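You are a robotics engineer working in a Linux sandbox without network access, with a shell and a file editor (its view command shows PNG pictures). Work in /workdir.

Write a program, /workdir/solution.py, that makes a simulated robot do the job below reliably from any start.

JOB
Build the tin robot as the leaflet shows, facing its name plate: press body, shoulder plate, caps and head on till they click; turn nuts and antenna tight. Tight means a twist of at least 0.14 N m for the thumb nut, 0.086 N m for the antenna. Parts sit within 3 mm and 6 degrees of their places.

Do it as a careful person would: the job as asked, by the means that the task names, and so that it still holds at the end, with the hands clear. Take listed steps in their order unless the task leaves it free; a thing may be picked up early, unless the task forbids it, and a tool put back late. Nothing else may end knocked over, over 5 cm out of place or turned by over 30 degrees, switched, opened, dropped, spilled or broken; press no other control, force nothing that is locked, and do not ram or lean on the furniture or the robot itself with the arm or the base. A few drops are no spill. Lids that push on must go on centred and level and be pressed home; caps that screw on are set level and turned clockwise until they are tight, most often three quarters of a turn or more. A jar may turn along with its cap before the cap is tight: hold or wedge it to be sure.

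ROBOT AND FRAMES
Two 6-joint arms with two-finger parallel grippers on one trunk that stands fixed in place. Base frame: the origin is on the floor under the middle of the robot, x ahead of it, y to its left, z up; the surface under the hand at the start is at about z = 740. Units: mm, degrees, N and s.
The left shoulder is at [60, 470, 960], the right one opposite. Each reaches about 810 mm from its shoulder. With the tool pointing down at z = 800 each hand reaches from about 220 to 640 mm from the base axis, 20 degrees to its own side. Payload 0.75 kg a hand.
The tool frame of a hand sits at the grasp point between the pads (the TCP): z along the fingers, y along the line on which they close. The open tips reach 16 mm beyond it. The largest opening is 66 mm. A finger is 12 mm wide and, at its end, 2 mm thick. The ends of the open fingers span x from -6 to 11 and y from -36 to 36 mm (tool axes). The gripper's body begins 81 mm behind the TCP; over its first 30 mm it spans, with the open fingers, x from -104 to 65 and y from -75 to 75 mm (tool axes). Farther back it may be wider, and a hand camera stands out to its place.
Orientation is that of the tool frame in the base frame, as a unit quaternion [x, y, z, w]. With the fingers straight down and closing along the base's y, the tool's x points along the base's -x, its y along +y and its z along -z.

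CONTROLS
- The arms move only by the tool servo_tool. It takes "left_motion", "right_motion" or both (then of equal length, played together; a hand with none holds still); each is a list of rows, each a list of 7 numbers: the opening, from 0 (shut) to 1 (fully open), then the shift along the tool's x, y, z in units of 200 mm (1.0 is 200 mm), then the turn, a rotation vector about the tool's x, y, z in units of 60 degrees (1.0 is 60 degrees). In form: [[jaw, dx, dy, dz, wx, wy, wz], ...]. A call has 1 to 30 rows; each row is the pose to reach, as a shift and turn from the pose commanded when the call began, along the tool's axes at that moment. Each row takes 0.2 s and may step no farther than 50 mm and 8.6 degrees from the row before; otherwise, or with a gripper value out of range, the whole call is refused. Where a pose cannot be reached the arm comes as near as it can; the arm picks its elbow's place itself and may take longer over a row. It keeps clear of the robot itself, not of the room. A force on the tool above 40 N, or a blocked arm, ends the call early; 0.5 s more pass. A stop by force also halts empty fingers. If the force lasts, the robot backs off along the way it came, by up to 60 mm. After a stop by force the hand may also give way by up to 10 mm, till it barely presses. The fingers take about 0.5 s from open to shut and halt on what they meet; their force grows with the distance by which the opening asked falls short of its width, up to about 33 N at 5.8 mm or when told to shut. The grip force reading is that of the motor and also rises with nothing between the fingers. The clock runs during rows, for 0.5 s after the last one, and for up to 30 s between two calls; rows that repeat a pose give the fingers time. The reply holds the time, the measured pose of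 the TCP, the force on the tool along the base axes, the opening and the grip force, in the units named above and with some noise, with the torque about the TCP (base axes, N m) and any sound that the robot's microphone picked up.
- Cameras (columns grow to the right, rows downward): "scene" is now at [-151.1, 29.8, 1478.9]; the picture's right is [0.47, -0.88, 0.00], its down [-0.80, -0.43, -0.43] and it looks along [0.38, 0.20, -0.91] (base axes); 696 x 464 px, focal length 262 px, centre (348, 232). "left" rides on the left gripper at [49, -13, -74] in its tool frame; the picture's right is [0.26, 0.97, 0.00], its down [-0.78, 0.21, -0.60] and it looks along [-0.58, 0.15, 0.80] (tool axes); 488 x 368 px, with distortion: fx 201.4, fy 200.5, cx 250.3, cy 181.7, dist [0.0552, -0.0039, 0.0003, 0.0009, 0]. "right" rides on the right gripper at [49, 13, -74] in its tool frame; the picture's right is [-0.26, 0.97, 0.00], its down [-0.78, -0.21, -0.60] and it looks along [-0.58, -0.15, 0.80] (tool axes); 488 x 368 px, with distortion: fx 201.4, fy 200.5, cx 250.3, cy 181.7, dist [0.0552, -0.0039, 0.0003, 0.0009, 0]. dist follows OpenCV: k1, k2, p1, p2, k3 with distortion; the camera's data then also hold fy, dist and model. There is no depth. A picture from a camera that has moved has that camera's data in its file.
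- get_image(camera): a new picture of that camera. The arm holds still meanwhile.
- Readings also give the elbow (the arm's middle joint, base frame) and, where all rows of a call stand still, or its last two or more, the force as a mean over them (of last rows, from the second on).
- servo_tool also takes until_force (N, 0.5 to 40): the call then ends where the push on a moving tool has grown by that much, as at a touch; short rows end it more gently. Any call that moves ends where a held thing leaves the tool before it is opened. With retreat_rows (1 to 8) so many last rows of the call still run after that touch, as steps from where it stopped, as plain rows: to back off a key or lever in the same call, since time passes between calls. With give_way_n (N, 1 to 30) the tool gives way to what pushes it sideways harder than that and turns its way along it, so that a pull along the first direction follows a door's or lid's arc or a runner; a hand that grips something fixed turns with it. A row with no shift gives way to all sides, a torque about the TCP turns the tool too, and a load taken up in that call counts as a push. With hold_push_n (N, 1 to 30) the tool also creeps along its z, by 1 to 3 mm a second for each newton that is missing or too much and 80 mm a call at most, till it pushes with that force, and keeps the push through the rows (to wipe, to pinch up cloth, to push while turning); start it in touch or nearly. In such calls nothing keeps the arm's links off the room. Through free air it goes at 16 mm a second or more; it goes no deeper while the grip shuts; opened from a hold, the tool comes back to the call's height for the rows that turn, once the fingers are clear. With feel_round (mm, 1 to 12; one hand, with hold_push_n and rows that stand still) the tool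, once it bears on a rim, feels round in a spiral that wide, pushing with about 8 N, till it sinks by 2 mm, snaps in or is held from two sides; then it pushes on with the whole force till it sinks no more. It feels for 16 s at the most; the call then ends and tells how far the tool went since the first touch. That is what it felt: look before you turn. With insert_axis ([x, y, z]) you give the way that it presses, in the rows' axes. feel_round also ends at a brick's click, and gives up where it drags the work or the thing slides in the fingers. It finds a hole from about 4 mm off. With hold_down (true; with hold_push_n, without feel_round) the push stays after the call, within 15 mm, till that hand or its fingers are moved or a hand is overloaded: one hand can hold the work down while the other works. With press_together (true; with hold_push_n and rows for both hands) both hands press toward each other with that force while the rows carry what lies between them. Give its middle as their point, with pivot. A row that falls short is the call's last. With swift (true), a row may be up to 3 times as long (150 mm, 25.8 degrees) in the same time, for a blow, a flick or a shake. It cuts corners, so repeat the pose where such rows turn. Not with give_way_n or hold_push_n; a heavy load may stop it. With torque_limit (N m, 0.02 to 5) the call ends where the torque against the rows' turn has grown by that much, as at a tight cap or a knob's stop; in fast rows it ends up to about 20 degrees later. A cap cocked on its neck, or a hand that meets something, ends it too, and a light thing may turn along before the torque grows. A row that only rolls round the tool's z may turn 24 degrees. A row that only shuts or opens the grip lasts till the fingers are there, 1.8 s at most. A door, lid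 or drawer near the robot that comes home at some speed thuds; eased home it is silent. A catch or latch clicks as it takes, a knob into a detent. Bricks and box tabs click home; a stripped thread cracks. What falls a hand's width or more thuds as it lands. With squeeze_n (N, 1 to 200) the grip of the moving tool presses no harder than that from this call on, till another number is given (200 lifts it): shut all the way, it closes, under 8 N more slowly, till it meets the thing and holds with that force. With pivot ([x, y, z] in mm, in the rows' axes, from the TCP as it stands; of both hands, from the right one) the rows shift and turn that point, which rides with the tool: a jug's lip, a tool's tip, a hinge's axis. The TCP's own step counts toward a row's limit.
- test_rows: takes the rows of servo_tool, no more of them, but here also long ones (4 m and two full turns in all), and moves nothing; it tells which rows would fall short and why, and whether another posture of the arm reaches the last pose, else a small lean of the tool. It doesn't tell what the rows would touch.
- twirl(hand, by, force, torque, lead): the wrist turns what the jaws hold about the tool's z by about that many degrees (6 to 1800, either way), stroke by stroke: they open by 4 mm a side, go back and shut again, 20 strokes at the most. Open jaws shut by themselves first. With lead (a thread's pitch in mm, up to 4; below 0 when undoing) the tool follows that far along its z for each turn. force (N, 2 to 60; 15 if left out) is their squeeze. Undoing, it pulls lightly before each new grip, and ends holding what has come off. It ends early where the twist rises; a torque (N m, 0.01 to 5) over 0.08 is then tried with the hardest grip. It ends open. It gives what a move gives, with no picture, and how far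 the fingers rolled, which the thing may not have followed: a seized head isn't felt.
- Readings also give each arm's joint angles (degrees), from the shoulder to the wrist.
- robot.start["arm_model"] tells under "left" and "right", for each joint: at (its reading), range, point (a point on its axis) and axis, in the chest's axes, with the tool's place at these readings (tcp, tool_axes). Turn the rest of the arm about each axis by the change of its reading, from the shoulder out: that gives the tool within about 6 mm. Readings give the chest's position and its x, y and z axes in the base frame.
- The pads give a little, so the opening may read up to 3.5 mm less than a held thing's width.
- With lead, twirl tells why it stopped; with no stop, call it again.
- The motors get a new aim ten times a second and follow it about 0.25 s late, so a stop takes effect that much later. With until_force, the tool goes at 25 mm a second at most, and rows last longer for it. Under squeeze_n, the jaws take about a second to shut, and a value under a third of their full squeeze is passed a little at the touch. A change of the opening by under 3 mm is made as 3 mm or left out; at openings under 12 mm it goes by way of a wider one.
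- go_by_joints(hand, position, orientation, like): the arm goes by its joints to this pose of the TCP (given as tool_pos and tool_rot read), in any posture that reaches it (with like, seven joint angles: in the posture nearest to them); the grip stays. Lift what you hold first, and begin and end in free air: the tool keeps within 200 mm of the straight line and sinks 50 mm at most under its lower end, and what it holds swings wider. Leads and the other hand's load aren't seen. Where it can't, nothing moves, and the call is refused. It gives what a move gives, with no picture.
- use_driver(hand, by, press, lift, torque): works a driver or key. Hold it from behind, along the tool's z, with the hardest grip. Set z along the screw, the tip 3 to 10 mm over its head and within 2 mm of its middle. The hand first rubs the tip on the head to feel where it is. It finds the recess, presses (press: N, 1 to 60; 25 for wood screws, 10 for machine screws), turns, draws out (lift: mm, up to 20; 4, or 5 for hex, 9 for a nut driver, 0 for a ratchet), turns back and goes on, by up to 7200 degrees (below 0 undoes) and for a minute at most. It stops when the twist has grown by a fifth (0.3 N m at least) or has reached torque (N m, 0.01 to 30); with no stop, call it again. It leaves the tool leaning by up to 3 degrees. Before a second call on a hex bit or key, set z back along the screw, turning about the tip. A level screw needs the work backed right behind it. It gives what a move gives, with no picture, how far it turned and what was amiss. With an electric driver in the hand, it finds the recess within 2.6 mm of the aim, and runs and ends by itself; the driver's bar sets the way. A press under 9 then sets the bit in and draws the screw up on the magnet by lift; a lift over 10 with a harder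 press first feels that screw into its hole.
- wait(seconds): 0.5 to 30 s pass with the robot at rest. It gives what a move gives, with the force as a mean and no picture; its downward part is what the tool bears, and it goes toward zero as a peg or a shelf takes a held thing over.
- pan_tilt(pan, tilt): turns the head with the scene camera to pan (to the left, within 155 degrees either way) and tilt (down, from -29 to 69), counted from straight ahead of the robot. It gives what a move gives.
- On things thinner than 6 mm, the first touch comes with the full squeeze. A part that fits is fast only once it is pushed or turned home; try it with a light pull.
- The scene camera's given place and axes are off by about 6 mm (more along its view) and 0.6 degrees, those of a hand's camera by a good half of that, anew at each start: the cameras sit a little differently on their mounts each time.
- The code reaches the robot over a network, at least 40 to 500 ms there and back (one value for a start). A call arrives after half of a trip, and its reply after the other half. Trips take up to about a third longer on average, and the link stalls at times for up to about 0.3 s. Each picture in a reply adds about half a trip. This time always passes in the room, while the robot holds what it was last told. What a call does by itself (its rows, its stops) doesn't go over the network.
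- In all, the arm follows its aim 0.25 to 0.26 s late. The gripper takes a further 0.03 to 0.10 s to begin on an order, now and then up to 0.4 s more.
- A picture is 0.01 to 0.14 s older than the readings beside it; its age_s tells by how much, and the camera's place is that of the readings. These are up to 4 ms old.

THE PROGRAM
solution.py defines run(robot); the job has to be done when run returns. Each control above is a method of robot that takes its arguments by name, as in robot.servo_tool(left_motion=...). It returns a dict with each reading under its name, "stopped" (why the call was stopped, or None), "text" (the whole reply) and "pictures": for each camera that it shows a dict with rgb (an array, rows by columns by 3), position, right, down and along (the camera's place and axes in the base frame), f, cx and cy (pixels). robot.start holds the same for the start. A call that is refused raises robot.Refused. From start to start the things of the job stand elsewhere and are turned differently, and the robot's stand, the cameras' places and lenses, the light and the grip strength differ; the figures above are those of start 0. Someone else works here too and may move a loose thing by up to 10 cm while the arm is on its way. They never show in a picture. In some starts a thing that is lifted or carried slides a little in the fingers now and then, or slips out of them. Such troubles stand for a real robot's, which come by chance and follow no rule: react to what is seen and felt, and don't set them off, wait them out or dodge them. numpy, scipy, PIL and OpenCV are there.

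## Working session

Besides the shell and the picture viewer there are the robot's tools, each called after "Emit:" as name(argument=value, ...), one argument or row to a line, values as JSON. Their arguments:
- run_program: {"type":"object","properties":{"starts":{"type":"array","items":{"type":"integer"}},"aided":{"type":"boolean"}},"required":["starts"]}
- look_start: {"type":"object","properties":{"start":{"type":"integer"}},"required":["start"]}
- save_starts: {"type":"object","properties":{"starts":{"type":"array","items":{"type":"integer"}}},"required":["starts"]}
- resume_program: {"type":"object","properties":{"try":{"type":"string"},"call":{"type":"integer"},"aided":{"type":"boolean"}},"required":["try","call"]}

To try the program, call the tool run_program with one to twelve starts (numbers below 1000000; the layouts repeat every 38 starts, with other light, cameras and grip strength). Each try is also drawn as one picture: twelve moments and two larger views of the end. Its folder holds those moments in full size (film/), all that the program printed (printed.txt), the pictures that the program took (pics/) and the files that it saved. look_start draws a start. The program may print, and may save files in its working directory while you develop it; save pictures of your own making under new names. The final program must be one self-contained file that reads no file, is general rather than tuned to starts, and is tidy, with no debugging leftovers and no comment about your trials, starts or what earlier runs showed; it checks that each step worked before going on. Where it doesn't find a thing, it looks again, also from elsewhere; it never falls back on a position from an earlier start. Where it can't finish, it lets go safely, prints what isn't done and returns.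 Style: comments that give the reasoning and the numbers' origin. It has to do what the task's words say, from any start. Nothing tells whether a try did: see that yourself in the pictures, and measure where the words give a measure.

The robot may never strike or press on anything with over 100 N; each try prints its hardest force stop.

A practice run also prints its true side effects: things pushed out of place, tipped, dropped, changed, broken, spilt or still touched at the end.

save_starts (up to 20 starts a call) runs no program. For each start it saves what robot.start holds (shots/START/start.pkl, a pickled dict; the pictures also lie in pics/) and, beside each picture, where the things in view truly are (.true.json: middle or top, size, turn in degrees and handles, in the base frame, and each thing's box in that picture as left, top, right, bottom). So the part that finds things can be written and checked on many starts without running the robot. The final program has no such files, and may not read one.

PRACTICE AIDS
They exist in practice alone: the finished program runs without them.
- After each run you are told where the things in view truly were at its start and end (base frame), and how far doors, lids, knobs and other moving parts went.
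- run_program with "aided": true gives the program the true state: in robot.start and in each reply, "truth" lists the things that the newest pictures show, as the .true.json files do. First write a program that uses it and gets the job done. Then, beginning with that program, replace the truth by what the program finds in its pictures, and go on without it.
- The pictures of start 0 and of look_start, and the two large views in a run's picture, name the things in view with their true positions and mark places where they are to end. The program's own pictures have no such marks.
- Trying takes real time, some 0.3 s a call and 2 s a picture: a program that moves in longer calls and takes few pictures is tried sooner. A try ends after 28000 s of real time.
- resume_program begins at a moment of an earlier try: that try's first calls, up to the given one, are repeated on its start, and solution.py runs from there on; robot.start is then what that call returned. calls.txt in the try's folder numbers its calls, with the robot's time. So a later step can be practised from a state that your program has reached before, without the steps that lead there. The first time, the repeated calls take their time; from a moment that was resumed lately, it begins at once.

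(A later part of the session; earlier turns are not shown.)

```bash
cd /workdir; cat src/g_find.py
```

```text
# ---------------------------------------------------------------------------
# Finding the parts: the scene camera shows where something lies, and a hand's camera what it is.
# ---------------------------------------------------------------------------

def grown(mask, by):
    return cv2.dilate(mask.astype(np.uint8), cv2.getStructuringElement(cv2.MORPH_ELLIPSE, (2 * by + 1,) * 2)) > 0


def opened(mask, size):
    """The mask without what is thinner than `size` pixels."""
    return ndimage.grey_opening(mask, size)


def islands(mask):
    """The mask's connected pieces, the largest first, each as an array of pixels (column, row)."""
    labels, count = ndimage.label(mask, np.ones((3, 3)))
    return sorted((np.argwhere(labels == k + 1)[:, ::-1] for k in range(count)), key=len, reverse=True)


def posed(family, P):
    return [(P @ T, shape) for T, shape in family]


class View:
    """A picture with its camera's pose C, for comparing whole areas of colour."""

    def __init__(self, picture, C):
        self.picture, self.C, self.gains = picture, C, {}
        self.grid = np.dstack(np.meshgrid(np.arange(picture.width), np.arange(picture.height)))
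        self.rays = (picture.rays(self.grid) @ C[:3, :3].T).reshape(picture.height, picture.width, 3)
        # A hole or a small black thing takes on the hue round it, but it is darker than any shadow.
        light = picture.tint[..., 2]
        self.pit = ramp(ndimage.grey_closing(light, 13) - light, 0.3, 0.7)
        self.bare = ramp(np.hypot(*np.moveaxis(picture.tint[..., :2], 2, 0)), 0.16, 0.07) * ramp(light, -1.3, -0.9) * (1 - self.pit)
        self.green = self.bare > 0.4

    def ground(self, uv, height=0.0):
        """Where the pixels lie on a level this far above the table."""
        rays = self.picture.rays(uv) @ self.C[:3, :3].T
        return self.C[:3, 3] + rays * (TABLE_Z + height - self.C[2, 3]) / np.minimum(rays[:, 2:], -0.05)

    def pixels(self, points):
        return self.picture.project(apply(inv(self.C), points))

    def paint(self, bodies, window=np.s_[:, :], margin=0.0):
        """The colours that these posed shapes would show in a window of the picture; -1 where there is none."""
        rays = self.rays[window].reshape(-1, 3)
        depth, colours = (TABLE_Z - 10 - self.C[2, 3]) / np.minimum(rays[:, 2], -1e-6), np.full(len(rays), -1)
        for T, shape in bodies:
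            d, c = (shape if margin else shape.painted).cast(apply(inv(T), self.C[:3, 3]), rays @ T[:3, :3], margin)
            colours[d < depth] = c[d < depth]
            depth = np.minimum(depth, d)
        return colours.reshape(self.rays[window].shape[:2])

    def window(self, bodies, samples=999):
        """The part of the picture that holds the shapes, thinned out to about so many samples a side."""
        uv = self.pixels(np.concatenate([apply(T, shape.vertices) for T, shape in bodies]))
        low, high = (np.clip(c, 0, [self.picture.width, self.picture.height]).astype(int) for c in (uv.min(0) - 1, uv.max(0) + 2))
        step = 1 + (high - low).max() // samples
        return np.s_[low[1]:high[1]:step, low[0]:high[0]:step]

    def gain(self, colour):
        """What a pixel says for a shape that has this colour there: 1.3 if it has it too, -1 if it is bare table."""
        if colour not in self.gains:
            like = self.picture.likeness
            if colour == HOLE:
                # A hole shows its dark wall or the table, but not the bright paint round it.
                gain = 0.3 + np.maximum(1 - np.max([like(c) for c in (RED, BLUE, YELLOW, ORANGE)], axis=0), self.pit)
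            elif colour == BLACK:
                gain = 0.3 + np.maximum(like(colour), self.pit) - 1.3 * self.bare
            else:
                # Steel mirrors the table, so the table's colour says less against it.
                gain = 0.3 + like(colour) * (1 - self.pit) - (0.7 if colour == STEEL else 1.3) * self.bare
            self.gains[colour] = gain.astype(np.float32)
        return self.gains[colour]


class Draft:
    """One answer to what a blob is: a part with its riders, at the pose P."""

    def __init__(self, part, family, rest, P):
        self.part, self.family, self.rest, self.P = part, family, rest, P

    def settle(self, view, blob):
        """Slides the draft to where it explains the most. Returns False if its size or main colour rules it out."""
        # The first pass only centres it, since its size in the picture changes with its place.
        for nudges in ([0], np.linspace(-0.4, 0.4, 9)):
            bodies = posed(self.family, self.P)
            window = view.window(bodies, 3 * len(nudges) + 10)
            colours, area = view.paint(bodies, window), window[0].step ** 2
            uv, colours = view.grid[window][colours >= 0], colours[colours >= 0]
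            main = np.bincount(np.r_[colours, TABLE]).argmax()
            # Of a steel part, the blob may hold no more than the face that doesn't mirror the table.
            if not (0.35 < len(uv) * area / len(blob) < (5 if main == STEEL else 2.8)
                    and view.picture.likeness(main)[blob[:, 1], blob[:, 0]].mean() > 0.12):
                return False
            shifts = blob.mean(0) - uv.mean(0) + np.array(list(product(nudges, nudges))) * math.sqrt(len(uv) * area)
            gains = area * sum(sample(view.gain(c), uv[colours == c][:, None] + shifts).sum(0) for c in np.unique(colours))
            self.gain = gains.max()
            self.move(view, view.pixels(apply(self.P, self.part.shape.centre)) + shifts[gains.argmax()], self.P)
        return True

    def move(self, view, uv, P):
        """Lays the draft on the table with its middle at a pixel, turned as P is."""
        M = P @ inv(self.rest)
        spot = view.ground(uv, apply(self.rest, self.part.shape.centre)[2] - TABLE_Z)[0]
        self.P = shift(*spot[:2]) @ turn(Z, heading([M[0, 0] + M[1, 1], M[1, 0] - M[0, 1]])) @ self.rest

    def sharpen(self, view, fingers):
        """Fits the draft's edges, with some freedom off the table for a camera that isn't calibrated yet."""
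        middle = shift(*apply(self.P, self.part.shape.centre))
        guess = Guess(middle)
        sightings = [Sighting(view.picture, shape, [inv(view.C), guess, inv(middle) @ T]) for T, shape in posed(self.family, self.P)]
        Belief((guess, [4, 4, 5, 2, 2, 9])).fit(sightings + fingers, (8, 4, 2))
        self.support = max(s.support for s in sightings)
        self.show(view, guess.value @ inv(middle) @ self.P)

    def show(self, view, fitted):
        """Paints the draft at the pose that was fitted, and sums up what the picture says for it."""
        self.fitted, bodies = fitted, posed(self.family, fitted)
        self.move(view, view.pixels(apply(fitted, self.part.shape.centre)), fitted)
        window = view.window(bodies)
        self.colours = np.full(view.green.shape, -1)
        self.colours[window] = view.paint(bodies, window)
        self.gain = sum(view.gain(c)[self.colours == c].sum() for c in np.unique(self.colours) if c >= 0)
        self.quality = self.gain / 1.3 / max((self.colours >= 0).sum(), 1)
        return self

    def reversed(self, view):
        """The draft turned end for end within the same outline, so that only its marks can tell the two apart."""
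        middle = self.part.shape.centre
        fitted = self.fitted @ shift(*middle) @ turn(self.rest[2, :3], 180) @ shift(*-middle)
        return Draft(self.part, self.family, self.rest, None).show(view, fitted)

    def same(self, other):
        if other.rest is not self.rest:
            return False
        repeat = REPEAT.get(self.part.kind, 360) if abs(self.rest[2, 2]) > 0.9 else 180 if self.part.kind in ENDS_ALIKE else 360
        return abs(wrap(heading((self.P @ inv(other.P))[:3, 0]) * 360 / repeat)) * repeat / 360 < 20

    def lead_over(self, other, view):
        """How many pixels speak for this draft against the other, leaving out slivers along the edges."""
        differ = opened(self.colours != other.colours, 2)
        own, rival = self.colours[differ], other.colours[differ]
        # Brightness counts for a third, as it changes with the shade.
        mine, theirs, seen = (tint * [1, 1, 0.3] for tint in (TINTS[own], TINTS[rival], view.picture.tint[differ]))
        votes = ((2 * seen - mine - theirs) * (mine - theirs)).sum(1) / (((mine - theirs) ** 2).sum(1) + 1e-6)
        holes = (own == HOLE) * 1 - (rival == HOLE)
        return np.where(holes, holes * (2 * view.pit[differ] - 1), np.clip(votes, -1, 1)).sum()


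class Finder(Scene):
    # Till the parts are found, the hands stay above the tallest of them, the stand's rods.
    UNKNOWN = (shift(500, 0, TABLE_Z), Shape(box(1000, 2000, 0, 100, BLACK)))
    SURE = 12       # A wrong draft leads by a few pixels at the most.
    sought = ()     # The parts that the last search did not find.
    puzzles = ()    # The places at which it saw something that it could not make out.
    scene_error = np.eye(4)     # The scene camera's true pose in the frame of its given one.

    def family(self, root):
        return [(inv(root.T) @ part.T, part.shape) for part in self.kit if part.root is root]

    def missing(self):
        return [part for part in self.kit if part.host is None and not part.guess]

    def identify(self, view, blob, fingers):
        """The draft that explains the blob best, with its lead over the next best; None if there is none."""
        ways = {(part.kind, *(up.round(1) + 0)): (part, up) for part in self.kit if part.host is None for up in part.ups}
        drafts = []
        for part, up in ways.values():
            family, rest = self.family(part), resting(part.shape, up)
            for yaw in range(0, REPEAT.get(part.kind, 360) if abs(up[2]) > 0.9 else 360, 15):
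                draft = Draft(part, family, rest, None)
                draft.move(view, blob.mean(0), turn(Z, yaw) @ rest)
                if draft.settle(view, blob):
                    drafts.append(draft)
                elif yaw == 0:
                    break
        best = []
        for draft in sorted(drafts, key=lambda draft: -draft.gain):
            if (sum(other.rest is draft.rest for other in best) < 4 and len(best) < 12 + 3 * len(draft.part.ups)
                    and draft.gain > 0.4 * max([other.gain for other in best] + [0]) and not any(map(draft.same, best))):
                best.append(draft)
        for draft in best:
            draft.sharpen(view, fingers)
        best = sorted((draft for draft in best if draft.support > 0.45), key=lambda draft: -draft.gain)
        best[1:1] = [draft.reversed(view) for draft in best[:1]]
        best = [draft for k, draft in enumerate(best) if not any(map(draft.same, best[:k]))]
        for draft in best:
            draft.lead = min((draft.lead_over(other, view) for other in best if other is not draft), default=99)
        note_drafts(view, blob, best)
        return max(best, key=lambda draft: draft.lead, default=None)

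    def beyond_table(self, points):
        return (points[..., :2] @ self.table[:, :2].T + self.table[:, 2]).max(-1)

    def scan(self, arm, point, hunches):
        """Finds what the arm's last picture shows besides the known parts.

        A thing that is partly hidden, or that could as well be another, waits for a better view. If there
        is such a thing near the point, its place is returned, and what it seems to be is added to `hunches`."""
        picture, C = arm.picture, arm.T @ arm.mount.value
        known = sorted((part for part in self.parts if not isinstance(part.root.host, Arm)
                        and 0 < apply(inv(C), part.centre)[2] < 330
                        and picture.inside(picture.project(apply(inv(C), part.centre)))), key=lambda part: -part.shape.radius)
        if known:
            found = self.fit([arm], known, (8, 4, 2), 20)
            for part in known:
                if part.host is None and not part.built and part not in self.hidden:
                    if part.doubted and found[part] < FOUND:
                        note('  phantom', part.kind, part.centre)
                        self.forget(part)
                    part.doubted = found[part] < FOUND + 0.15 * part.doubted
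            known = [part for part in known if part.root.guess and (found[part] > FOUND or part in self.hidden or part.built)]
        view, fingers = View(picture, arm.T @ arm.mount.value), self.fingers(arm, arm)
        hiding = [(view.C @ follow(s.chain)[0], s.shape) for s in fingers]
        blocked = grown(view.paint(hiding, margin=1.0) >= 0, 3) | ~picture.inside(view.grid, 2)
        # The leaflet's place is known only roughly, so its outline is taken from the picture: a wide area without green.
        behind = (view.paint(self.fixtures[:2], margin=15.0) >= 0) & grown(opened(~opened(view.green, 5), 35), 3)
        behind |= self.beyond_table(view.ground(view.grid)).reshape(blocked.shape) > 60
        rest = ~view.green & ~blocked & ~behind & (view.paint([(part.T, part.shape) for part in known], margin=3.0) < 0)
        tried = []

        def blobs(mask):
            for blob in islands(opened(mask, 2)):
                spot = view.ground(blob.mean(0), 12)[0]
                # The smallest part covers 200 square millimetres, and steel may show only by half.
                if (len(blob) > 30 and len(blob) * (apply(inv(view.C), spot)[2] / picture.f[0]) ** 2 > 100
                        and np.linalg.norm(spot - view.C[:3, 3]) < 330 and self.beyond_table(spot) < 10):
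                    yield blob, spot, np.linalg.norm(view.ground(blob, 12) - point, axis=1).min() < 35

        # Things that overlap in the picture are told apart by their colours.
        for colour in (None, BLUE, RED, YELLOW, WOOD, BLACK, None):
            for blob, spot, wanted in blobs(rest if colour is None else rest & (picture.likeness(colour) > 0.5)):
                if not self.missing() or any(np.linalg.norm(spot - other) < 8 for other in tried):
                    continue
                tried.append(spot)
                draft = self.identify(view, blob, fingers)
                # A piece of a large part can look like a small one, so a small one has to be seen whole.
                if (not draft or draft.lead <= self.SURE and not wanted
                        or not picture.inside(view.pixels(apply(draft.fitted, draft.part.shape.vertices))).all()
                        or grown(blocked, 1)[draft.colours >= 0].mean() > 0.2 * (draft.part.shape.radius > 45)):
                    continue
                part = self.adopt(arm, draft, known)
                if part and draft.lead > self.SURE:
                    known += [member for member in self.kit if member.root is part]
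                    rest &= ~grown(draft.colours >= 0, 3)
                    note('  found', part.kind, part.centre, part.T[2, :3], heading(part.T[:3, 0]))
                elif part:
                    hunches.append((draft.lead, part, part.T))
                    self.forget(part)
        return next((spot for _, spot, wanted in blobs(rest) if wanted and self.missing()), None)

    def adopt(self, arm, draft, seen):
        """Takes the draft for a known part of its kind that should be near there, or else for a missing one."""
        kin = [part for part in self.kit if part.kind == draft.part.kind and part.host is None and part not in seen]
        spot = apply(draft.P, draft.part.shape.centre)
        kin = [part for part in kin if part.guess and np.linalg.norm(part.centre - spot) < 45] + [part for part in kin if not part.guess]
        if not kin:
            return None
        part, saved = kin[0], self.belief.save()
        before, ups = dict(vars(part)), draft.part.ups
        self.lay(part, draft.P, 25, 10)
        part.ups = ups      # A later view may still overrule this one.
        family = [member for member in self.kit if member.root is part]
        if part.kind in ('stand', 'rack'):
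            draft.lead = self.way_round(arm, part, family)
        # The right shape has some 70 to 85 % of its edges in the picture, a wrong one up to 55 %.
        if self.fit([arm], family, (4, 2))[part] > 0.6:
            part.doubted = not part.built
            return part
        self.belief.restore(saved)
        vars(part).update(before)
        return None

    def way_round(self, arm, part, family):
        """The stand's plate and the rack's block are alike end for end, and steel takes on the colours round it.

        So the edges decide which way they face. Returns by how much; a wrong way wins by 6 points at the most."""
        start, ways, scores = self.belief.save(), [part.links, part.links + [turn(Z, 180)]], []
        for part.links in ways:
            sightings = self.sightings(arm, family)
            self.belief.fit(sightings, (4, 2))
            scores.append(sum((2 * s.support - 1) * s.seen for s in sightings))
            self.belief.restore(start)
        part.links = ways[np.argmax(scores)]
        note('  way round', part.kind, *scores)
        return np.ptp(scores)

    def viewpoint(self, arm, point, yaws, pitches):
        facing = heading(point - arm.linkage.shoulder)
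        for yaw, pitch, distance in product(yaws, pitches, (225, 255, 290)):
            T = self.aimed(arm, point, downward(point, facing + yaw, pitch), distance, (0, -0.4))
            q, line_of_sight = arm.posture(T), np.linspace(point, (T @ arm.mount.value)[:3, 3], 12)[3:]
            if (q is not None and DECK.gaps(line_of_sight, np.full(9, 10.0)).min() > 0
                    and self.gaps(arm, arm.balls(q, Arm.FULL), self.obstacles(), ()).min() > 15):
                return q
        return None

    def inspect(self, point, aside=False):
        """Looks at a point from above, then from round about, till it is clear what lies there."""
        arms = sorted((arm for arm in self.arms if not arm.held),
                      key=lambda arm: np.linalg.norm(point - arm.linkage.shoulder) + 120 * self.parked(arm))
        hunches, aslant, views = [], (30, 20, 10, 0, 40), 0
        angles = [((0, 25, -25), (0, 12, 25, 40, -15, -30)), ((60, 40), aslant), ((-60, -40), aslant),
                  ((0, 15, -15), aslant), ((130, 100), aslant), ((-130, -100), aslant)]
        for arm, (yaws, pitches) in product(arms, angles[aside:]):
            q = self.viewpoint(arm, point, yaws, pitches) if views < 6 else None
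            if q is not None:
                self.park(arm.other)
                self.travel(arm, q, Arm.FULL)
                arm.shoot()
                note_view(self, arm, point)
                point, views = self.scan(arm, point, hunches), views + 1
                if point is None:
                    return
        self.puzzles = [*self.puzzles, point]
        for _, part, T in sorted(hunches, key=lambda hunch: -hunch[0])[:1]:
            if not part.guess:
                note('  hunch', part.kind, T[:3, 3])
                self.lay(part, T, 6, 4)
                part.ups = RESTS[part.kind]

    def overview(self):
        """A picture of the whole table, with the pixels that the arms cover."""
        picture = Picture(self.robot.get_image(camera='scene')['pictures']['scene'])
        view = View(picture, picture.read @ self.scene_error)
        view.arms = np.zeros_like(view.green)
        for *centre, radius in np.concatenate([arm.balls() for arm in self.arms]):
            way = centre - view.C[:3, 3]
            view.arms |= view.rays @ unit(way) > math.cos((radius + 25) / np.linalg.norm(way))
        return view

    def map_table(self, view):
        """The table is the hull of the largest green area, and the leaflet the largest white area on it."""
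        top = cv2.convexHull(islands(opened(view.green, 3))[0].astype(np.int32))
        self.table = ConvexHull(view.ground(top)[:, :2]).equations
        tint = view.picture.tint
        white = (tint[..., 0] + tint[..., 1] > 0.15) & (np.abs(tint[..., 0] - tint[..., 1]) < 0.2) & (tint[..., 2] > 0.05)
        white &= cv2.fillConvexPoly(np.zeros(white.shape, np.uint8), top, 1) > 0
        sheet = islands(ndimage.binary_closing(white, np.ones((3, 3))))[0]
        foot = view.ground([(u, sheet[sheet[:, 0] == u, 1].max() + 0.5) for u in np.unique(sheet[:, 0])])
        # Parts in front of the leaflet notch its foot line, so the line that the most points lie on is taken.
        lines = [(a, unit(b - a)) for a, b in zip(foot, foot[len(foot) // 3:])]
        near = max((np.abs(np.cross(way, foot - a)[:, 2]) < 6 for a, way in lines), key=np.sum)
        slope, offset = np.polyfit(foot[near, 1], foot[near, 0], 1)
        y = (foot[near, 1].min() + foot[near, 1].max()) / 2
        self.fixtures[1:] = [(shift(slope * y + offset, y, TABLE_Z) @ turn(Z, -heading([1, slope])), LEAFLET)]

    def calibrate(self, view):
        """The hands' cameras have placed the parts to some 2 mm, which tells where the scene camera truly is."""
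        camera = Guess(view.C)
        Belief((camera, [6, 6, 10, 0.6, 0.6, 0.6])).fit(
            [Sighting(view.picture, part.shape, [Back(camera), part.T]) for part in self.parts], (9, 6, 3, 2))
        self.scene_error = inv(view.picture.read) @ camera.value
        note('scene', to_step(self.scene_error), self.fixtures[1][0][:2, 3])
        self.map_table(View(view.picture, camera.value))
        note('leaflet', self.fixtures[1][0][:2, 3])

    def gone(self, view, part):
        """Whether the scene picture shows bare table where the part should be, give or take 15 mm."""
        bodies = posed(self.family(part), part.T)
        window = view.window(bodies)
        own = view.paint(bodies, window) >= 0
        return own.any() and grown(opened(~view.green, 2), 4)[window][own].mean() < 0.4

    def leads(self, view):
        """Points at which the scene picture shows something besides the known parts."""
        known = view.paint([body for body in self.obstacles() if body is not self.UNKNOWN], margin=9.0) >= 0
        inside = self.beyond_table(view.ground(view.grid)).reshape(known.shape) < -8
        blobs = islands(opened(~view.green & inside & ~known & ~view.arms, 2))
        return [view.ground(blob.mean(0), 12)[0] for blob in blobs if len(blob) > 7]

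    def blind_spots(self, view):
        """Points round which the scene picture doesn't show all of the table, the most hidden first."""
        grid = np.array(list(product(range(220, 800, 95), range(-650, 800, 95), [TABLE_Z + 12])))
        round_about = (grid[:, None] + np.array(list(product(*[range(-45, 46, 15)] * 2, [-12])))).reshape(-1, 3)
        free = self.beyond_table(round_about) < 0
        for T, shape in self.obstacles():
            if shape is not self.UNKNOWN[1]:
                free &= shape.gaps(apply(inv(T), round_about + 5 * Z), np.zeros(len(free))) > 12
        hidden = (sample(~view.green * np.float32(1), view.pixels(round_about)) * free).reshape(len(grid), -1).mean(1)
        return [grid[k] for k in np.argsort(-hidden) if hidden[k] > 0.03]

    def search(self, view, needed):
        """Follows up the scene picture till nothing is missing. A glint can make one part look like another,
        so each is seen twice. Only for `needed` parts does the search go on where the scene camera can't see."""
        visited, checked, self.puzzles = [self.left.T[:3, 3]], [], []

        def fresh(points, done):
            return [p for p in points if cdist([p], done or [Z]).min() > 20
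                    and min(np.linalg.norm((p - arm.linkage.shoulder)[:2]) for arm in self.arms) < 800]

        while True:
            leads = fresh(self.leads(view), visited) if self.missing() else []
            doubted = fresh([part.centre for part in self.parts if part.doubted and part.host is None], checked)
            points = sorted(leads or doubted, key=lambda p: np.linalg.norm(p - visited[-1]))
            if not points and any(part in needed for part in self.missing()):
                whences = [np.r_[part.whence[:2], TABLE_Z + 12] for part in self.missing() if part in needed and part.whence.any()]
                points = fresh(whences + self.blind_spots(view), visited)
            if not points:
                return
            note('lead', points[0], len(leads), len(doubted), [part.kind for part in self.missing()][:4])
            aside = bool(doubted and not leads)
            (checked if aside else visited).append(points[0])
            self.inspect(points[0], aside)

    def take_stock(self, needed):
        """Checks that the loose parts are still where they were, and looks for the missing ones."""
        if self.table is not None:
            view = self.overview()
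            for part in self.parts:
                if part.host is None and self.gone(view, part):
                    note('gone', part.kind, part.centre)
                    self.forget(part)
        if not any(part in needed or part not in self.sought for part in self.missing()):
            return
        for arm in self.arms:
            self.park(arm)
        self.left.call('pan_tilt', pan=0, tilt=50)
        view, first = self.overview(), self.scene_error is Finder.scene_error
        if first:
            self.map_table(view)
        self.fixtures.append(self.UNKNOWN)
        try:
            self.search(view, needed)
            if any(part in needed for part in self.missing()):
                self.search(view, needed)
        finally:
            self.fixtures.pop()
        if first:
            self.calibrate(view)
        self.sought = self.missing()
        for part in self.sought:
            self.lose(part)

    def seek(self, arm, part):
        """The part is not where it was thought to be; it may still be in the picture."""
        point, root = part.centre, part.root
        self.forget(root)
        self.scan(arm, point, [])
        if not root.guess:
            raise Trouble('the %s is not where it was' % root.kind)
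```

```bash
cd /workdir; cat src/h_handle.py
```

```text
# ---------------------------------------------------------------------------
# Picking parts up and setting them down, till the left hand holds one as it is to go on.
# ---------------------------------------------------------------------------

PAD = np.array([3.0, 0.0, 12.2])    # The middle of the pads in the tool's axes, 4 mm from the fingertips.
STEEPEST = 56                       # With more lean than this, the cameras come down to the table.


class Grip:
    """Two faces to take a part by. A grip that isn't `final` only serves to move or turn the part.

    A `flat` grip is for a thin part that has fallen over: the fingertips' corners take it by its edges.
    With it, the part has to be let go `short` of its place, as the fingers are in the way."""

    def __init__(self, centre, axis, width, final=True, room=22.0, pad=PAD, flat=False, short=0.0):
        self.centre, self.axis, self.width, self.final = np.array(centre, float), axis, width, final
        self.room, self.pad, self.flat, self.short = room, pad, flat, short


ON_AXIS = PAD * [0, 1, 1]           # What is to be twirled has to sit on the wrist's axis.
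GRIPS = {
    # A rod slips out of the narrow fingertips when the stand is slid, so it is taken 16 mm deeper, and aslant.
    'stand': [Grip((s * 22, 6, 41), X, 5.6, room=14, pad=PAD - 16 * Z) for s in BOTH],
    'foot': [Grip((0, 0, 9), Y, 56.4), Grip((0, 0, 9), X, 31.4, False)],
    'leg': [Grip((0, 0, 36), X, 24), Grip((0, 0, 41), X, 24, False, pad=PAD + 1.5 * Z)],
    'hip': [Grip((0, 0, 9.8), Y, 45.1, room=12), Grip((0, 0, 2.5), Y, 56, False)],
    'nut': [Grip((0, 0, 8.5), X, 19.4, pad=ON_AXIS), Grip((0, 0, 5.5), X, 19.4, False)],
    # The body lies on its only side that is narrow enough for the fingers, so it is turned by a side wall.
    'body': [Grip((0, 0, 62), Y, 56)] + [Grip((x, y, z), X, 4, False, 18) for y, z, x in product((-12, 12), (66, 6), (-38, 38))],
    'motor': [Grip((0, 0, 30), X, 35.2), Grip((0, 0, 30), Y, 25.3), Grip((0, 0, 17), X, 35.2, False),
              Grip((0, 0, 17), Y, 25.3, False)],
    # Held at the outer end of its wing, the key leaves room for a hand that leans over the body.
    'key': [Grip((2, 0, 4), Y, 3.8), Grip((6, 0, 9), Y, 3.8), Grip((0, 0, 10), X, 25.4, room=14, flat=True, short=12)],
    'panel': [Grip((0, 0, 30), Y, 3.8), Grip((0, 0, 29), X, 55.8, flat=True)],
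    'shoulder': [Grip((0, 0, 29), Y, 11.8), Grip((0, 0, 29), X, 11.8)],
    'arm': [Grip((0, 0, 8.5), X, 20.8), Grip((0, -30, 8), X, 14.3, False)],
    'cap': [Grip((0, 0, 6.5), X, 21)],
    'ring': [Grip((0, 0, 6), X, 29.8)],
    # The pads have to cover the head's round ears, or they slide off them.
    # Lying, it can also be taken by its top and bottom, above its rod.
    'head': [Grip((0, 0, 28), Y, 41.6), Grip((0, 0, 20.3), X, 53.8, False, pad=PAD - 5 * Z)]
    + [Grip((*spot, 18.5), Z, 37, False) for spot in ((0, 11), (0, -11), (12, 0), (-12, 0))],
    'crown': [Grip((0, 0, 6), X, 31.4), Grip((0, 0, 3.5), X, 31.4, False)],
    'antenna': [Grip((0, 0, 8.5), X, 17.4, pad=ON_AXIS)],
}


class Grasp:
    """A grip with a direction for the hand; H is the tool's pose in the part's frame.

    The hand is spun about the part's z, skewed off the faces, and tilted about the line that it shuts on.
    A slewed grasp is also turned off the faces about the direction `up`; it only serves to fetch a far part nearer."""

    def __init__(self, grip, spin, tilt, skew=0, slew=0, up=Z, room=None):
        self.grip, self.spin, self.tilt, self.skew, self.slew = grip, spin, tilt, skew, slew
        pole = X if grip.axis is Z else Z
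        self.across = turn(pole, spin)[:3, :3] @ grip.axis
        axes = turn(up, slew)[:3, :3] @ np.c_[np.cross(self.across, -pole), self.across, -pole]
        self.H = pose(grip.centre, axes) @ turn(X, skew) @ turn(Y, tilt) @ shift(*-grip.pad)
        self.gape = min(grip.width / math.cos(slew * RAD) + (room or grip.room) + 0.3 * abs(slew), Arm.FULL)


@cache
def grasps(kind):
    spins = range(0, 360, ROUND if REPEAT.get(kind) == ROUND or kind == 'stand' else 180)
    # What stands in the rack can't be turned, but has some play in its slot; a skew gives 20 mm more reach.
    skews = (0, -6, 6) if kind in RACKED else (0,)
    tilts = [*range(-170, 181, 10), -55, -45, 45, 55]
    options = (Grasp(grip, spin, tilt, skew) for grip in GRIPS[kind] for spin in spins for tilt in tilts for skew in skews
               if not grip.flat or abs(tilt) >= 40 and not skew)

    def fits(grasp):
        balls = moved(grasp.H, hand_balls(grasp.gape))
        return SHAPES[kind].gaps(balls[:, :3], balls[:, 3]).min() >= 0

    return list(filter(fits, options))


class Handler(Finder):
    BACK = 45.0     # The hand looks from this far before a grasp, and leaves by as much.

    def tool_for(self, P, grasp):
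        """The tool's pose for a grasp, lifted where a fingertip would come within 1.3 mm of the table."""
        T = P @ grasp.H
        lowest = apply(T, [(x, y * grasp.grip.width / 2, 16.2) for x in (-1.3, 8.6) for y in BOTH])[:, 2].min()
        return raised(T, np.clip(TABLE_Z + 1.3 - lowest, 0, 7 if grasp.grip.flat else 3))

    def room(self, arm, part, P, grasp, obstacles):
        """The readings for a grasp of the part at P, and the least gap on the way in; None if it can't be done."""
        T = self.tool_for(P, grasp)
        q = arm.posture(T)
        if q is None:
            return None
        way = [q] + [arm.posture(U, q, 2.0) for U in (T @ shift(0, 0, -20), T @ shift(0, 0, -self.BACK), raised(T, 30))]
        if any(p is None for p in way):
            return None
        gape = grasp.gape
        balls = np.concatenate([arm.balls(p, gape) for p in way[:3]])
        if balls[:, 2].min() < TABLE_Z + 1.5 or part.shape.gaps(apply(inv(P), balls[:, :3]), balls[:, 3]).min() < 0:
            return None
        # The fingertips may come close to the table; for this test they are lifted off it.
        balls[:, 2] = np.maximum(balls[:, 2], np.where(balls[:, 3] < 5, TABLE_Z + 12, 0))
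        gap = self.gaps(arm, balls, obstacles, ()).min()
        return (q, gap) if gap > 2.5 else None

    def holds(self, arm, part, P, obstacles, options):
        """Yields those of the grasps that the arm can take the part by, with their costs; upright and near ones first."""
        if not options:
            return
        tools = P @ np.array([g.H for g in options])
        wrists = tools[:, :3, 3] - tools[:, :3, 2] * arm.linkage.hand - arm.linkage.shoulder
        lean, span = np.degrees(np.arccos(np.clip(-tools[:, 2, 2], -1, 1))), np.linalg.norm(wrists, axis=1)
        # The camera is best on the shoulder's side of the hand, where the wrist's roll is in its middle.
        roll = np.abs(wrap(np.degrees(np.arctan2(-tools[:, 1, 0], -tools[:, 0, 0]) - np.arctan2(wrists[:, 1], wrists[:, 0]))))
        costs = lean + 0.1 * roll + 0.3 * np.maximum(span - 560, 0) + 0.2 * np.maximum(300 - span, 0)
        costs += [6 * abs(grasp.skew) + abs(grasp.slew) + 3 * GRIPS[part.kind].index(grasp.grip)
                  + 100 * grasp.grip.flat for grasp in options]
        # Chance keeps a grasp that has failed from being tried over and over.
        costs += 25 * part.misses * np.random.random(len(options))
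        for k in np.argsort(costs):
            if lean[k] < STEEPEST and span[k] < 605 and abs(tools[k, 2, 1]) < 0.2:
                found = self.room(arm, part, P, options[k], obstacles)
                if found:
                    yield costs[k] + 3 * max(10 - found[1], 0), options[k]

    def best_holds(self, arm, part, obstacles, options, count=8):
        return sorted(islice(self.holds(arm, part, part.T, obstacles, options), count), key=lambda hold: hold[0])

    def spots(self, part, arm, obstacles):
        """Free places on the table for the part: near it, and well within the left arm's reach."""
        grid = np.stack(np.meshgrid(np.arange(200, 720, 15.0), np.arange(-600, 850, 15.0)), -1).reshape(-1, 2)
        radius = np.linalg.norm(np.sort(part.shape.high - part.shape.low)[1:]) / 2
        grid = grid[self.beyond_table(grid) < -min(radius, 35) - 20]
        P, gaps = np.c_[grid, np.full(len(grid), TABLE_Z + 10)], np.full(len(grid), 30.0)
        for T, shape in obstacles:
            gaps = np.minimum(gaps, shape.gaps(apply(inv(T), P), np.full(len(P), radius)))
        reach, own = (np.linalg.norm(grid - a.linkage.shoulder[:2], axis=1) for a in (self.left, arm))
        costs = (0.15 * np.linalg.norm(grid - part.centre[:2], axis=1) - 2 * gaps + np.maximum(reach - 520, 0)
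                 + 0.5 * np.maximum(320 - reach, 0) + 0.3 * np.maximum(own - 560, 0) + 0.6 * np.maximum(self.beyond_table(grid) + 90, 0))
        chosen = []
        for k in np.argsort(costs):
            if gaps[k] > 10 and own[k] < 720 and all(np.linalg.norm(grid[k] - spot) > 35 for spot in chosen):
                chosen.append(grid[k])
                if len(chosen) == 30:
                    break
        return chosen

    def places(self, arm, part, grasp, up, spot, obstacles):
        """Yields the poses in which the arm can set the part down from this grasp, with `up` upward."""
        if grasp.H[:3, 2] @ up > -math.cos(STEEPEST * RAD):
            return
        options = []
        for yaw in range(0, 360, 20):
            P = shift(*spot) @ turn(Z, yaw) @ resting(part.shape, up)
            T = P @ grasp.H
            if np.linalg.norm(T[:3, 3] - T[:3, 2] * arm.linkage.hand - arm.linkage.shoulder) < 605:
                q = arm.posture(T)
                if q is not None:
                    options.append((abs(q[3]) + 0.3 * abs(q[5]) + 2 * max(45 - q[2], 0) + max(30 - q[4], 0), yaw, P))
        for _, _, P in sorted(options)[:10]:
            found = self.room(arm, part, P, grasp, obstacles)
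            if found and found[1] > 6:
                yield P

    def next_move(self, part, finals, keep_out=(), ignored=()):
        """The arm and the grasp for the part's next move, and where to set it down (None: it stays in the hand).

        `finals` are the grasps that the part can go on with. With `keep_out`, it only has to leave those shapes.
        Returns None if no move gains anything."""
        obstacles = self.obstacles([part, part.host, *ignored])
        if not keep_out:
            for _, grasp in self.best_holds(self.left, part, obstacles, finals):
                return self.left, grasp, None
        up, later, every = part.T[2, :3], self.obstacles([part]) + list(keep_out), grasps(part.kind)
        righting = [grasp for grasp in every if grasp.H[2, 2] < -math.cos(52 * RAD)]

        def upright(grasp, lean=40):
            # Where the hand would have to lean by over 45 degrees, the part is set down aslant and rocks upright.
            way = -grasp.H[:3, 2]
            return turn(np.cross(Z, way), angle_between(way, Z) - lean)[:3, 2] if way[2] < 0.7 else Z

        def can(arms, P, options):
            return any(next(self.holds(arm, part, P, later, options), None) for arm in arms)

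        def nearer(P):
            reach, was = (np.linalg.norm((T[:3, 3] - self.left.linkage.shoulder)[:2]) for T in (P, part.T))
            return up[2] < 0.9 or bool(keep_out) or reach < was - 40 or can([self.left], P, every[::7]) and not can([self.left], part.T, every)

        # In the order of how much a move gains: which grasps serve, which way is up then, and what must hold there.
        aims = [(righting, upright, lambda P: can([self.left], P, finals)), (righting, upright, nearer)]
        if part.kind in RACKED and up[2] < 0.9:
            aims = [(every, lambda grasp: up, lambda P: can([self.left], P, finals))]
        if up[2] < -0.5:
            # What lies upside down is first set on its side; what can't stand there, aslant on an edge, to tip upright.
            lean = 40 if any(abs(rest[2]) < 0.2 for rest in RESTS[part.kind]) else 52
            aims.append(([g for g in every if 0.5 < g.H[2, 2] < 0.65], lambda grasp: upright(grasp, lean), lambda P: True))
        if up[2] < 0.9:
            aims.append((every, lambda grasp: up, lambda P: can(self.arms, P, righting)))
        slewed = (Grasp(g.grip, g.spin, g.tilt, 0, slew, up) for g in every for slew in (0, -15, 15, -30, 30, -45, 45)
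                  if abs(g.across @ up) < 0.1 and g.H[:3, 2] @ up < -0.5 and (part.kind not in RACKED or not slew) and part.host is None)
        aims.append((slewed, lambda grasp: up, lambda P: can(self.arms, P, righting)))
        for options, upward, serves in aims:
            options = list(options)
            picks = [(cost, arm, grasp) for arm in self.arms for cost, grasp in self.best_holds(arm, part, obstacles, options)]
            # A hand that leans reaches farther, so such grasps are tried too, after the best.
            picks += [(cost + 100, arm, grasp) for arm in self.arms for cost, grasp in
                      self.best_holds(arm, part, obstacles, [g for g in options if abs(g.tilt) >= 30], 4)]
            spots = {arm: self.spots(part, arm, later) for arm in {pick[1] for pick in picks}}
            for first, last in ((0, 4), (4, 30)):
                for _, arm, grasp in sorted(picks, key=lambda pick: pick[0]):
                    for spot in spots[arm][first:last]:
                        tries = 1 if REPEAT.get(part.kind) == ROUND and upward(grasp) is Z else 5
                        for P in islice(self.places(arm, part, grasp, upward(grasp), spot, later), tries):
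                            if serves(settled(part.shape, P)):
                                return arm, grasp, P
        return None

    def sight(self, arm, part, search):
        """Measures a loose part from where the hand is."""
        self.belief.loosen(part.guess, [1, 1, 0, 0, 0, 1.5] if part.host is None else np.full(6, 0.3))
        together = [part] + [other for other in self.parts if other.root is part.root and other is not part]
        if self.look([arm], together, reaches=(8, 4, 2), search=search)[part] < FOUND + 0.1:
            if part.built and part.host:
                raise Trouble('the %s is not seen in its place' % part.kind)
            self.seek(arm, part)
        part.doubted = False

    def close_on(self, arm, part, grasp):
        """Grips the part. Returns False, with the hand still empty, if the part isn't where it was."""
        planned, grip = part.T, grasp.grip
        self.park(arm.other)
        self.travel(arm, arm.posture(self.tool_for(planned, grasp) @ shift(0, 0, -self.BACK), None, 0.5), Arm.FULL)
        for search in (24, 0, 0):
            before = part.T
            self.sight(arm, part, search)
            T = self.tool_for(part.T, grasp)
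            if np.linalg.norm(part.centre - apply(planned, part.shape.centre)) > 25:
                part.misses = 0         # Someone has moved it, which is not the grasp's fault.
                return False
            if not self.room(arm, part, part.T, grasp, self.obstacles([part, part.host])):
                return False
            change = to_step(inv(before) @ part.T)
            if np.linalg.norm(change[:3]) < 3 and np.linalg.norm(change[3:]) < 6:
                break
            arm.glide(T @ shift(0, 0, -35))
        part.ups = RESTS[part.kind]
        # On a part that lies flat, the fingertips brush the table.
        T = raised(T, -2 * grip.flat)
        arm.land(T @ shift(0, 0, -30), T, 5, grasp.gape, not grip.flat)
        miss = to_step(inv(T) @ arm.T)
        note('  grasp miss', miss, arm.force, arm.bias)
        if miss[2] < -4 - grip.flat:
            arm.glide(T @ shift(0, 0, -self.BACK))
            raise Trouble('the fingers met something on the way to the %s' % part.kind)
        arm.grip(0)
        for height in (2, 4):
            # Fingers that stay too wide have caught a wider step of the part, just below the grip.
            if arm.opening > grip.width + 1.5 and not grasp.slew and not grip.flat:
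                note('  too wide', arm.opening)
                arm.grip(grasp.gape)
                arm.land(raised(T, height + 8), raised(T, height), 3)
                arm.grip(0)
        # The pads give, so the opening reads up to 3.5 mm under the width.
        if not max(grip.width - 5, 0.3) < arm.opening < (grasp.gape - 3 if grasp.slew else grip.width + 1.5):
            width = arm.opening
            arm.grip(grasp.gape)
            arm.glide(arm.T @ shift(0, 0, -self.BACK))
            raise Trouble('the fingers shut to %.1f mm on the %s' % (width, part.kind))
        return True

    def pick(self, arm, part, grasp):
        part.misses += 1
        if not self.close_on(arm, part, grasp):
            return False
        # The shutting fingers centre the part and square it up.
        held, grip = inv(arm.T) @ part.T, grasp.grip
        middle, across = apply(held, grip.centre), held[:3, :3] @ grasp.across
        squared = turn(np.cross(across, Y), angle_between(across, Y) * (0.6 if grasp.slew and grip.width > 5 else 1))
        held = shift(middle[0], 0, middle[2]) @ squared @ shift(*-middle) @ held
        self.put(part, arm, held, [1.2, 0.3, 0.8, 1.5, 2, 1], grip.pad)
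        arm.grasp, arm.stops = grasp, 0
        arm.glide(raised(arm.T, 30), step=10)
        self.gauge([arm], part)
        part.misses = 0
        return True

    def empty(self, arm):
        width = arm.grasp.grip.width
        return arm.opening < max(min(width - 6, 0.7 * width), 0.3)

    def gauge(self, viewers, part, beside=(), enough=0.62):
        """Measures how the part sits in the hand. Till `enough` of its edges are found, it tries slides and swings."""
        arm = part.host
        if self.empty(arm):
            raise Trouble('the %s has left the fingers' % part.kind)
        if arm.grasp.slew:
            return
        for viewer in viewers:
            viewer.shoot()
        self.belief.loosen(part.guess, [0.6, 0.1, 0.6, 0.5, 1, 0.3])
        start, results = self.belief.save(), []
        slides = [(0, 0, 0)] + [(x, z, a) for a in (0, -12, 12) for x, z in ((0, 4), (4, 2), (-4, 2), (0, 8), (0, -4))]
        for x, z, angle in slides:
            self.belief.restore(start)
            if results:
                self.belief.loosen(part.guess, [2, 0.5, 2, 2, 6, 2])
                part.guess.move([x, 0, z, 0, angle, 0])
            results.append((self.fit(viewers, [part, *beside], (8, 4, 2))[part], self.belief.save()))
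            if results[-1][0] > enough:
                break
            if len(results) == 1 and part in self.hidden:
                return
        found, best = max(results, key=lambda result: result[0] + 0.08 * (result is results[0]))
        self.belief.restore(best)
        note('  in hand', to_step(arm.grasp.H @ inv(arm.T) @ part.T), arm.opening)
        # Against a background of its own colour a part shows few edges, so one that was seen before is given more credit.
        if found < (0.75 * FOUND if beside else FOUND):
            raise Trouble('the %s is not seen in the fingers' % part.kind)

    def let_go(self, arm, gape, back):
        """Opens the fingers and draws them back, or else up."""
        arm.grip(gape)
        ways = [arm.T @ shift(0, 0, -back), raised(arm.T, back), arm.T @ shift(0, 0, -back / 2)]
        arm.glide(next((T for T in ways if arm.posture(T, arm.q, 1.0) is not None), ways[-1]), step=12)

    def lowered(self, arm, P):
        """The part's pose P, turned about the upright so that the hand keeps the heading that was planned for it."""
        M = P @ arm.grasp.H @ inv(arm.T) @ arm.held.T @ inv(P)
        middle = shift(*apply(P, arm.held.shape.centre))
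        return middle @ turn(Z, heading([M[0, 0] + M[1, 1], M[1, 0] - M[0, 1]])) @ inv(middle) @ P

    def feel_down(self, arm):
        """Lowers a part that sits in the fingers nobody knows how, till it keeps the soft arm from following."""
        top, part = arm.T, arm.held
        for depth in range(4, 60, 4):
            arm.glide(raised(top, -depth), step=4)
            if arm.T[2, 3] > top[2, 3] - depth + 3:
                break
        note('  felt down', depth, arm.force)
        self.lose(part)
        self.let_go(arm, arm.opening + 20, self.BACK)

    def set_down(self, arm, P):
        part = arm.held
        self.park(arm.other)
        start = arm.posture(raised(self.lowered(arm, P) @ inv(part.T) @ arm.T, 25), None, 0.5)
        if start is None:
            raise Trouble('the %s can not be set down as it is held' % part.kind)
        self.travel(arm, start)
        try:
            self.gauge([arm], part)
        except Trouble:
            if not self.empty(arm):
                self.feel_down(arm)
            raise
        P = self.lowered(arm, P)
        T = P @ inv(part.T) @ arm.T
        # It is aimed 1 mm into the table, so that the part surely stands before the fingers open.
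        arm.land(raised(T, 15), raised(T, -1), 3, free=False)
        note('  set down miss', to_step(inv(T) @ arm.T), arm.force)
        P = shift(*((part.centre - apply(P, part.shape.centre)) * [1, 1, 0])) @ P
        self.lay(part, settled(part.shape, P), 2, 3)
        self.let_go(arm, arm.grasp.gape, self.BACK)
        # What was held askew has swung in the fingers, what can't stand has tipped over, and a thin part may have.
        if part.kind in RACKED:
            part.ups = RESTS[part.kind]
        if (arm.grasp.slew or 0.17 < part.T[2, 2] < 0.9
                or part.kind in RACKED and self.look([arm], [part], reaches=(8, 4, 2), search=12)[part] < 0.58):
            point = part.centre
            self.lose(part)
            self.inspect(point)
            if not part.guess:
                raise Trouble('the %s was not seen again after it was set down' % part.kind)

    def put_away(self, arm):
        """Sets down what the hand holds, with as little turning as may be."""
        part, obstacles = arm.held, self.obstacles()
        ups = sorted(RESTS[part.kind], key=lambda up: -up @ part.T[2, :3])
        for up, spot in product(ups, self.spots(part, arm, obstacles)):
            for P in self.places(arm, part, arm.grasp, up, spot, obstacles):
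                return self.set_down(arm, P)
        raise Trouble('there is no place to set the %s down' % part.kind)

    def shove(self, point, radius):
        """Pushes a thing that can't be made out or gripped with the fingertips, so that it comes to lie in the open."""
        obstacles, options = self.obstacles(), []
        for arm, yaw in product(self.arms, range(0, 360, 30)):
            frame = shift(*point[:2], TABLE_Z) @ turn(Z, yaw)
            end = apply(frame, [[30 + radius, 0, 10]])
            if arm.held or self.beyond_table(end[0]) > -40:
                continue
            crowded = -min(shape.gaps(apply(inv(T), end), np.array([radius]))[0] for T, shape in obstacles)
            # Chance keeps a second try from being the same as the first.
            cost = 2 * crowded + 0.3 * abs(np.linalg.norm(end - arm.linkage.shoulder) - 480) + 30 * np.random.random()
            # The fingertips pass 6 mm over the table, or as far over the stand's plate.
            for height, half, pitch, lean in product((6, 21), (0, 180), (0, -20, 20, -40, 40), (0, -25, 25)):
                hand = shift(0, 0, height) @ turn(X, lean) @ downward(np.zeros(3), half, pitch) @ shift(-3.6, 0, -16.2)
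                path = [frame @ shift(x, 0, z) @ hand for x, z in ((-radius - 12, 60), (-radius - 12, 0), (0, 0), (30, 0), (20, 60))]
                options.append((cost + abs(pitch) + abs(lean) + 3 * height, arm, path))
        for _, arm, path in sorted(options, key=lambda option: option[0]):
            way = [arm.posture(T) for T in path]
            if all(q is not None and np.abs(q - way[0]).max() < 50 for q in way) and all(
                    self.gaps(arm, arm.balls(q, 12), obstacles, ()).min() > 2 for q in way):
                note('shove', arm.side, point, path[3][:3, 3] - path[2][:3, 3], path[2][:3, 2:])
                self.park(arm.other)
                self.travel(arm, way[0], 12)
                arm.glide(*path[1:], step=8)
                return

    def loose(self):
        return [part for part in self.parts if part.host is None and not part.built and part.kind != 'rack']

    def upright_grasps(self, part):
        return [g for g in grasps(part.kind) if g.grip.final and not g.tilt]

    def make_room(self, part, finals, keep_out):
        """Moves away a loose neighbour that keeps the hands from the part. Returns False if there is none."""
        others = [other for other in self.loose() if other is not part]
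        move = self.next_move(part, finals, keep_out, others)
        hands_room = [(shift(*part.centre[:2], TABLE_Z), Shape(rod(360, 0, 100, BLACK)))]
        for other in others if move else []:
            if not self.room(move[0], part, part.T, move[1], [(other.T, other.shape)]):
                note('blocker', other.kind, other.centre)
                self.fetch(other, self.upright_grasps(other), [*keep_out, *hands_room], False)
                return True
        return False

    def fetch(self, part, finals, keep_out=(), may_clear=True):
        """Moves the part till the left hand holds it by a final grasp, or till it has left the shapes `keep_out`."""
        for _ in range(8):
            stubborn = part.misses > 2 and part.host is None
            move = None if stubborn else self.next_move(part, finals, keep_out)
            if move is None:
                if may_clear and not stubborn and self.make_room(part, finals, keep_out):
                    continue
                if part.host is None:
                    self.lose(part)
                    self.shove(part.whence, part.shape.radius)
                    part.misses = 0
                raise Trouble('no hand can get at the %s' % part.kind)
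            arm, grasp, place = move
            note('move', part.kind, arm.side, grasp.grip.centre, grasp.spin, grasp.tilt, grasp.slew, part.centre, place is not None and place[:3, 3])
            if self.pick(arm, part, grasp):
                if place is None:
                    return
                self.set_down(arm, place)
                if keep_out:
                    return
        raise Trouble('the %s could not be brought to hand' % part.kind)
```

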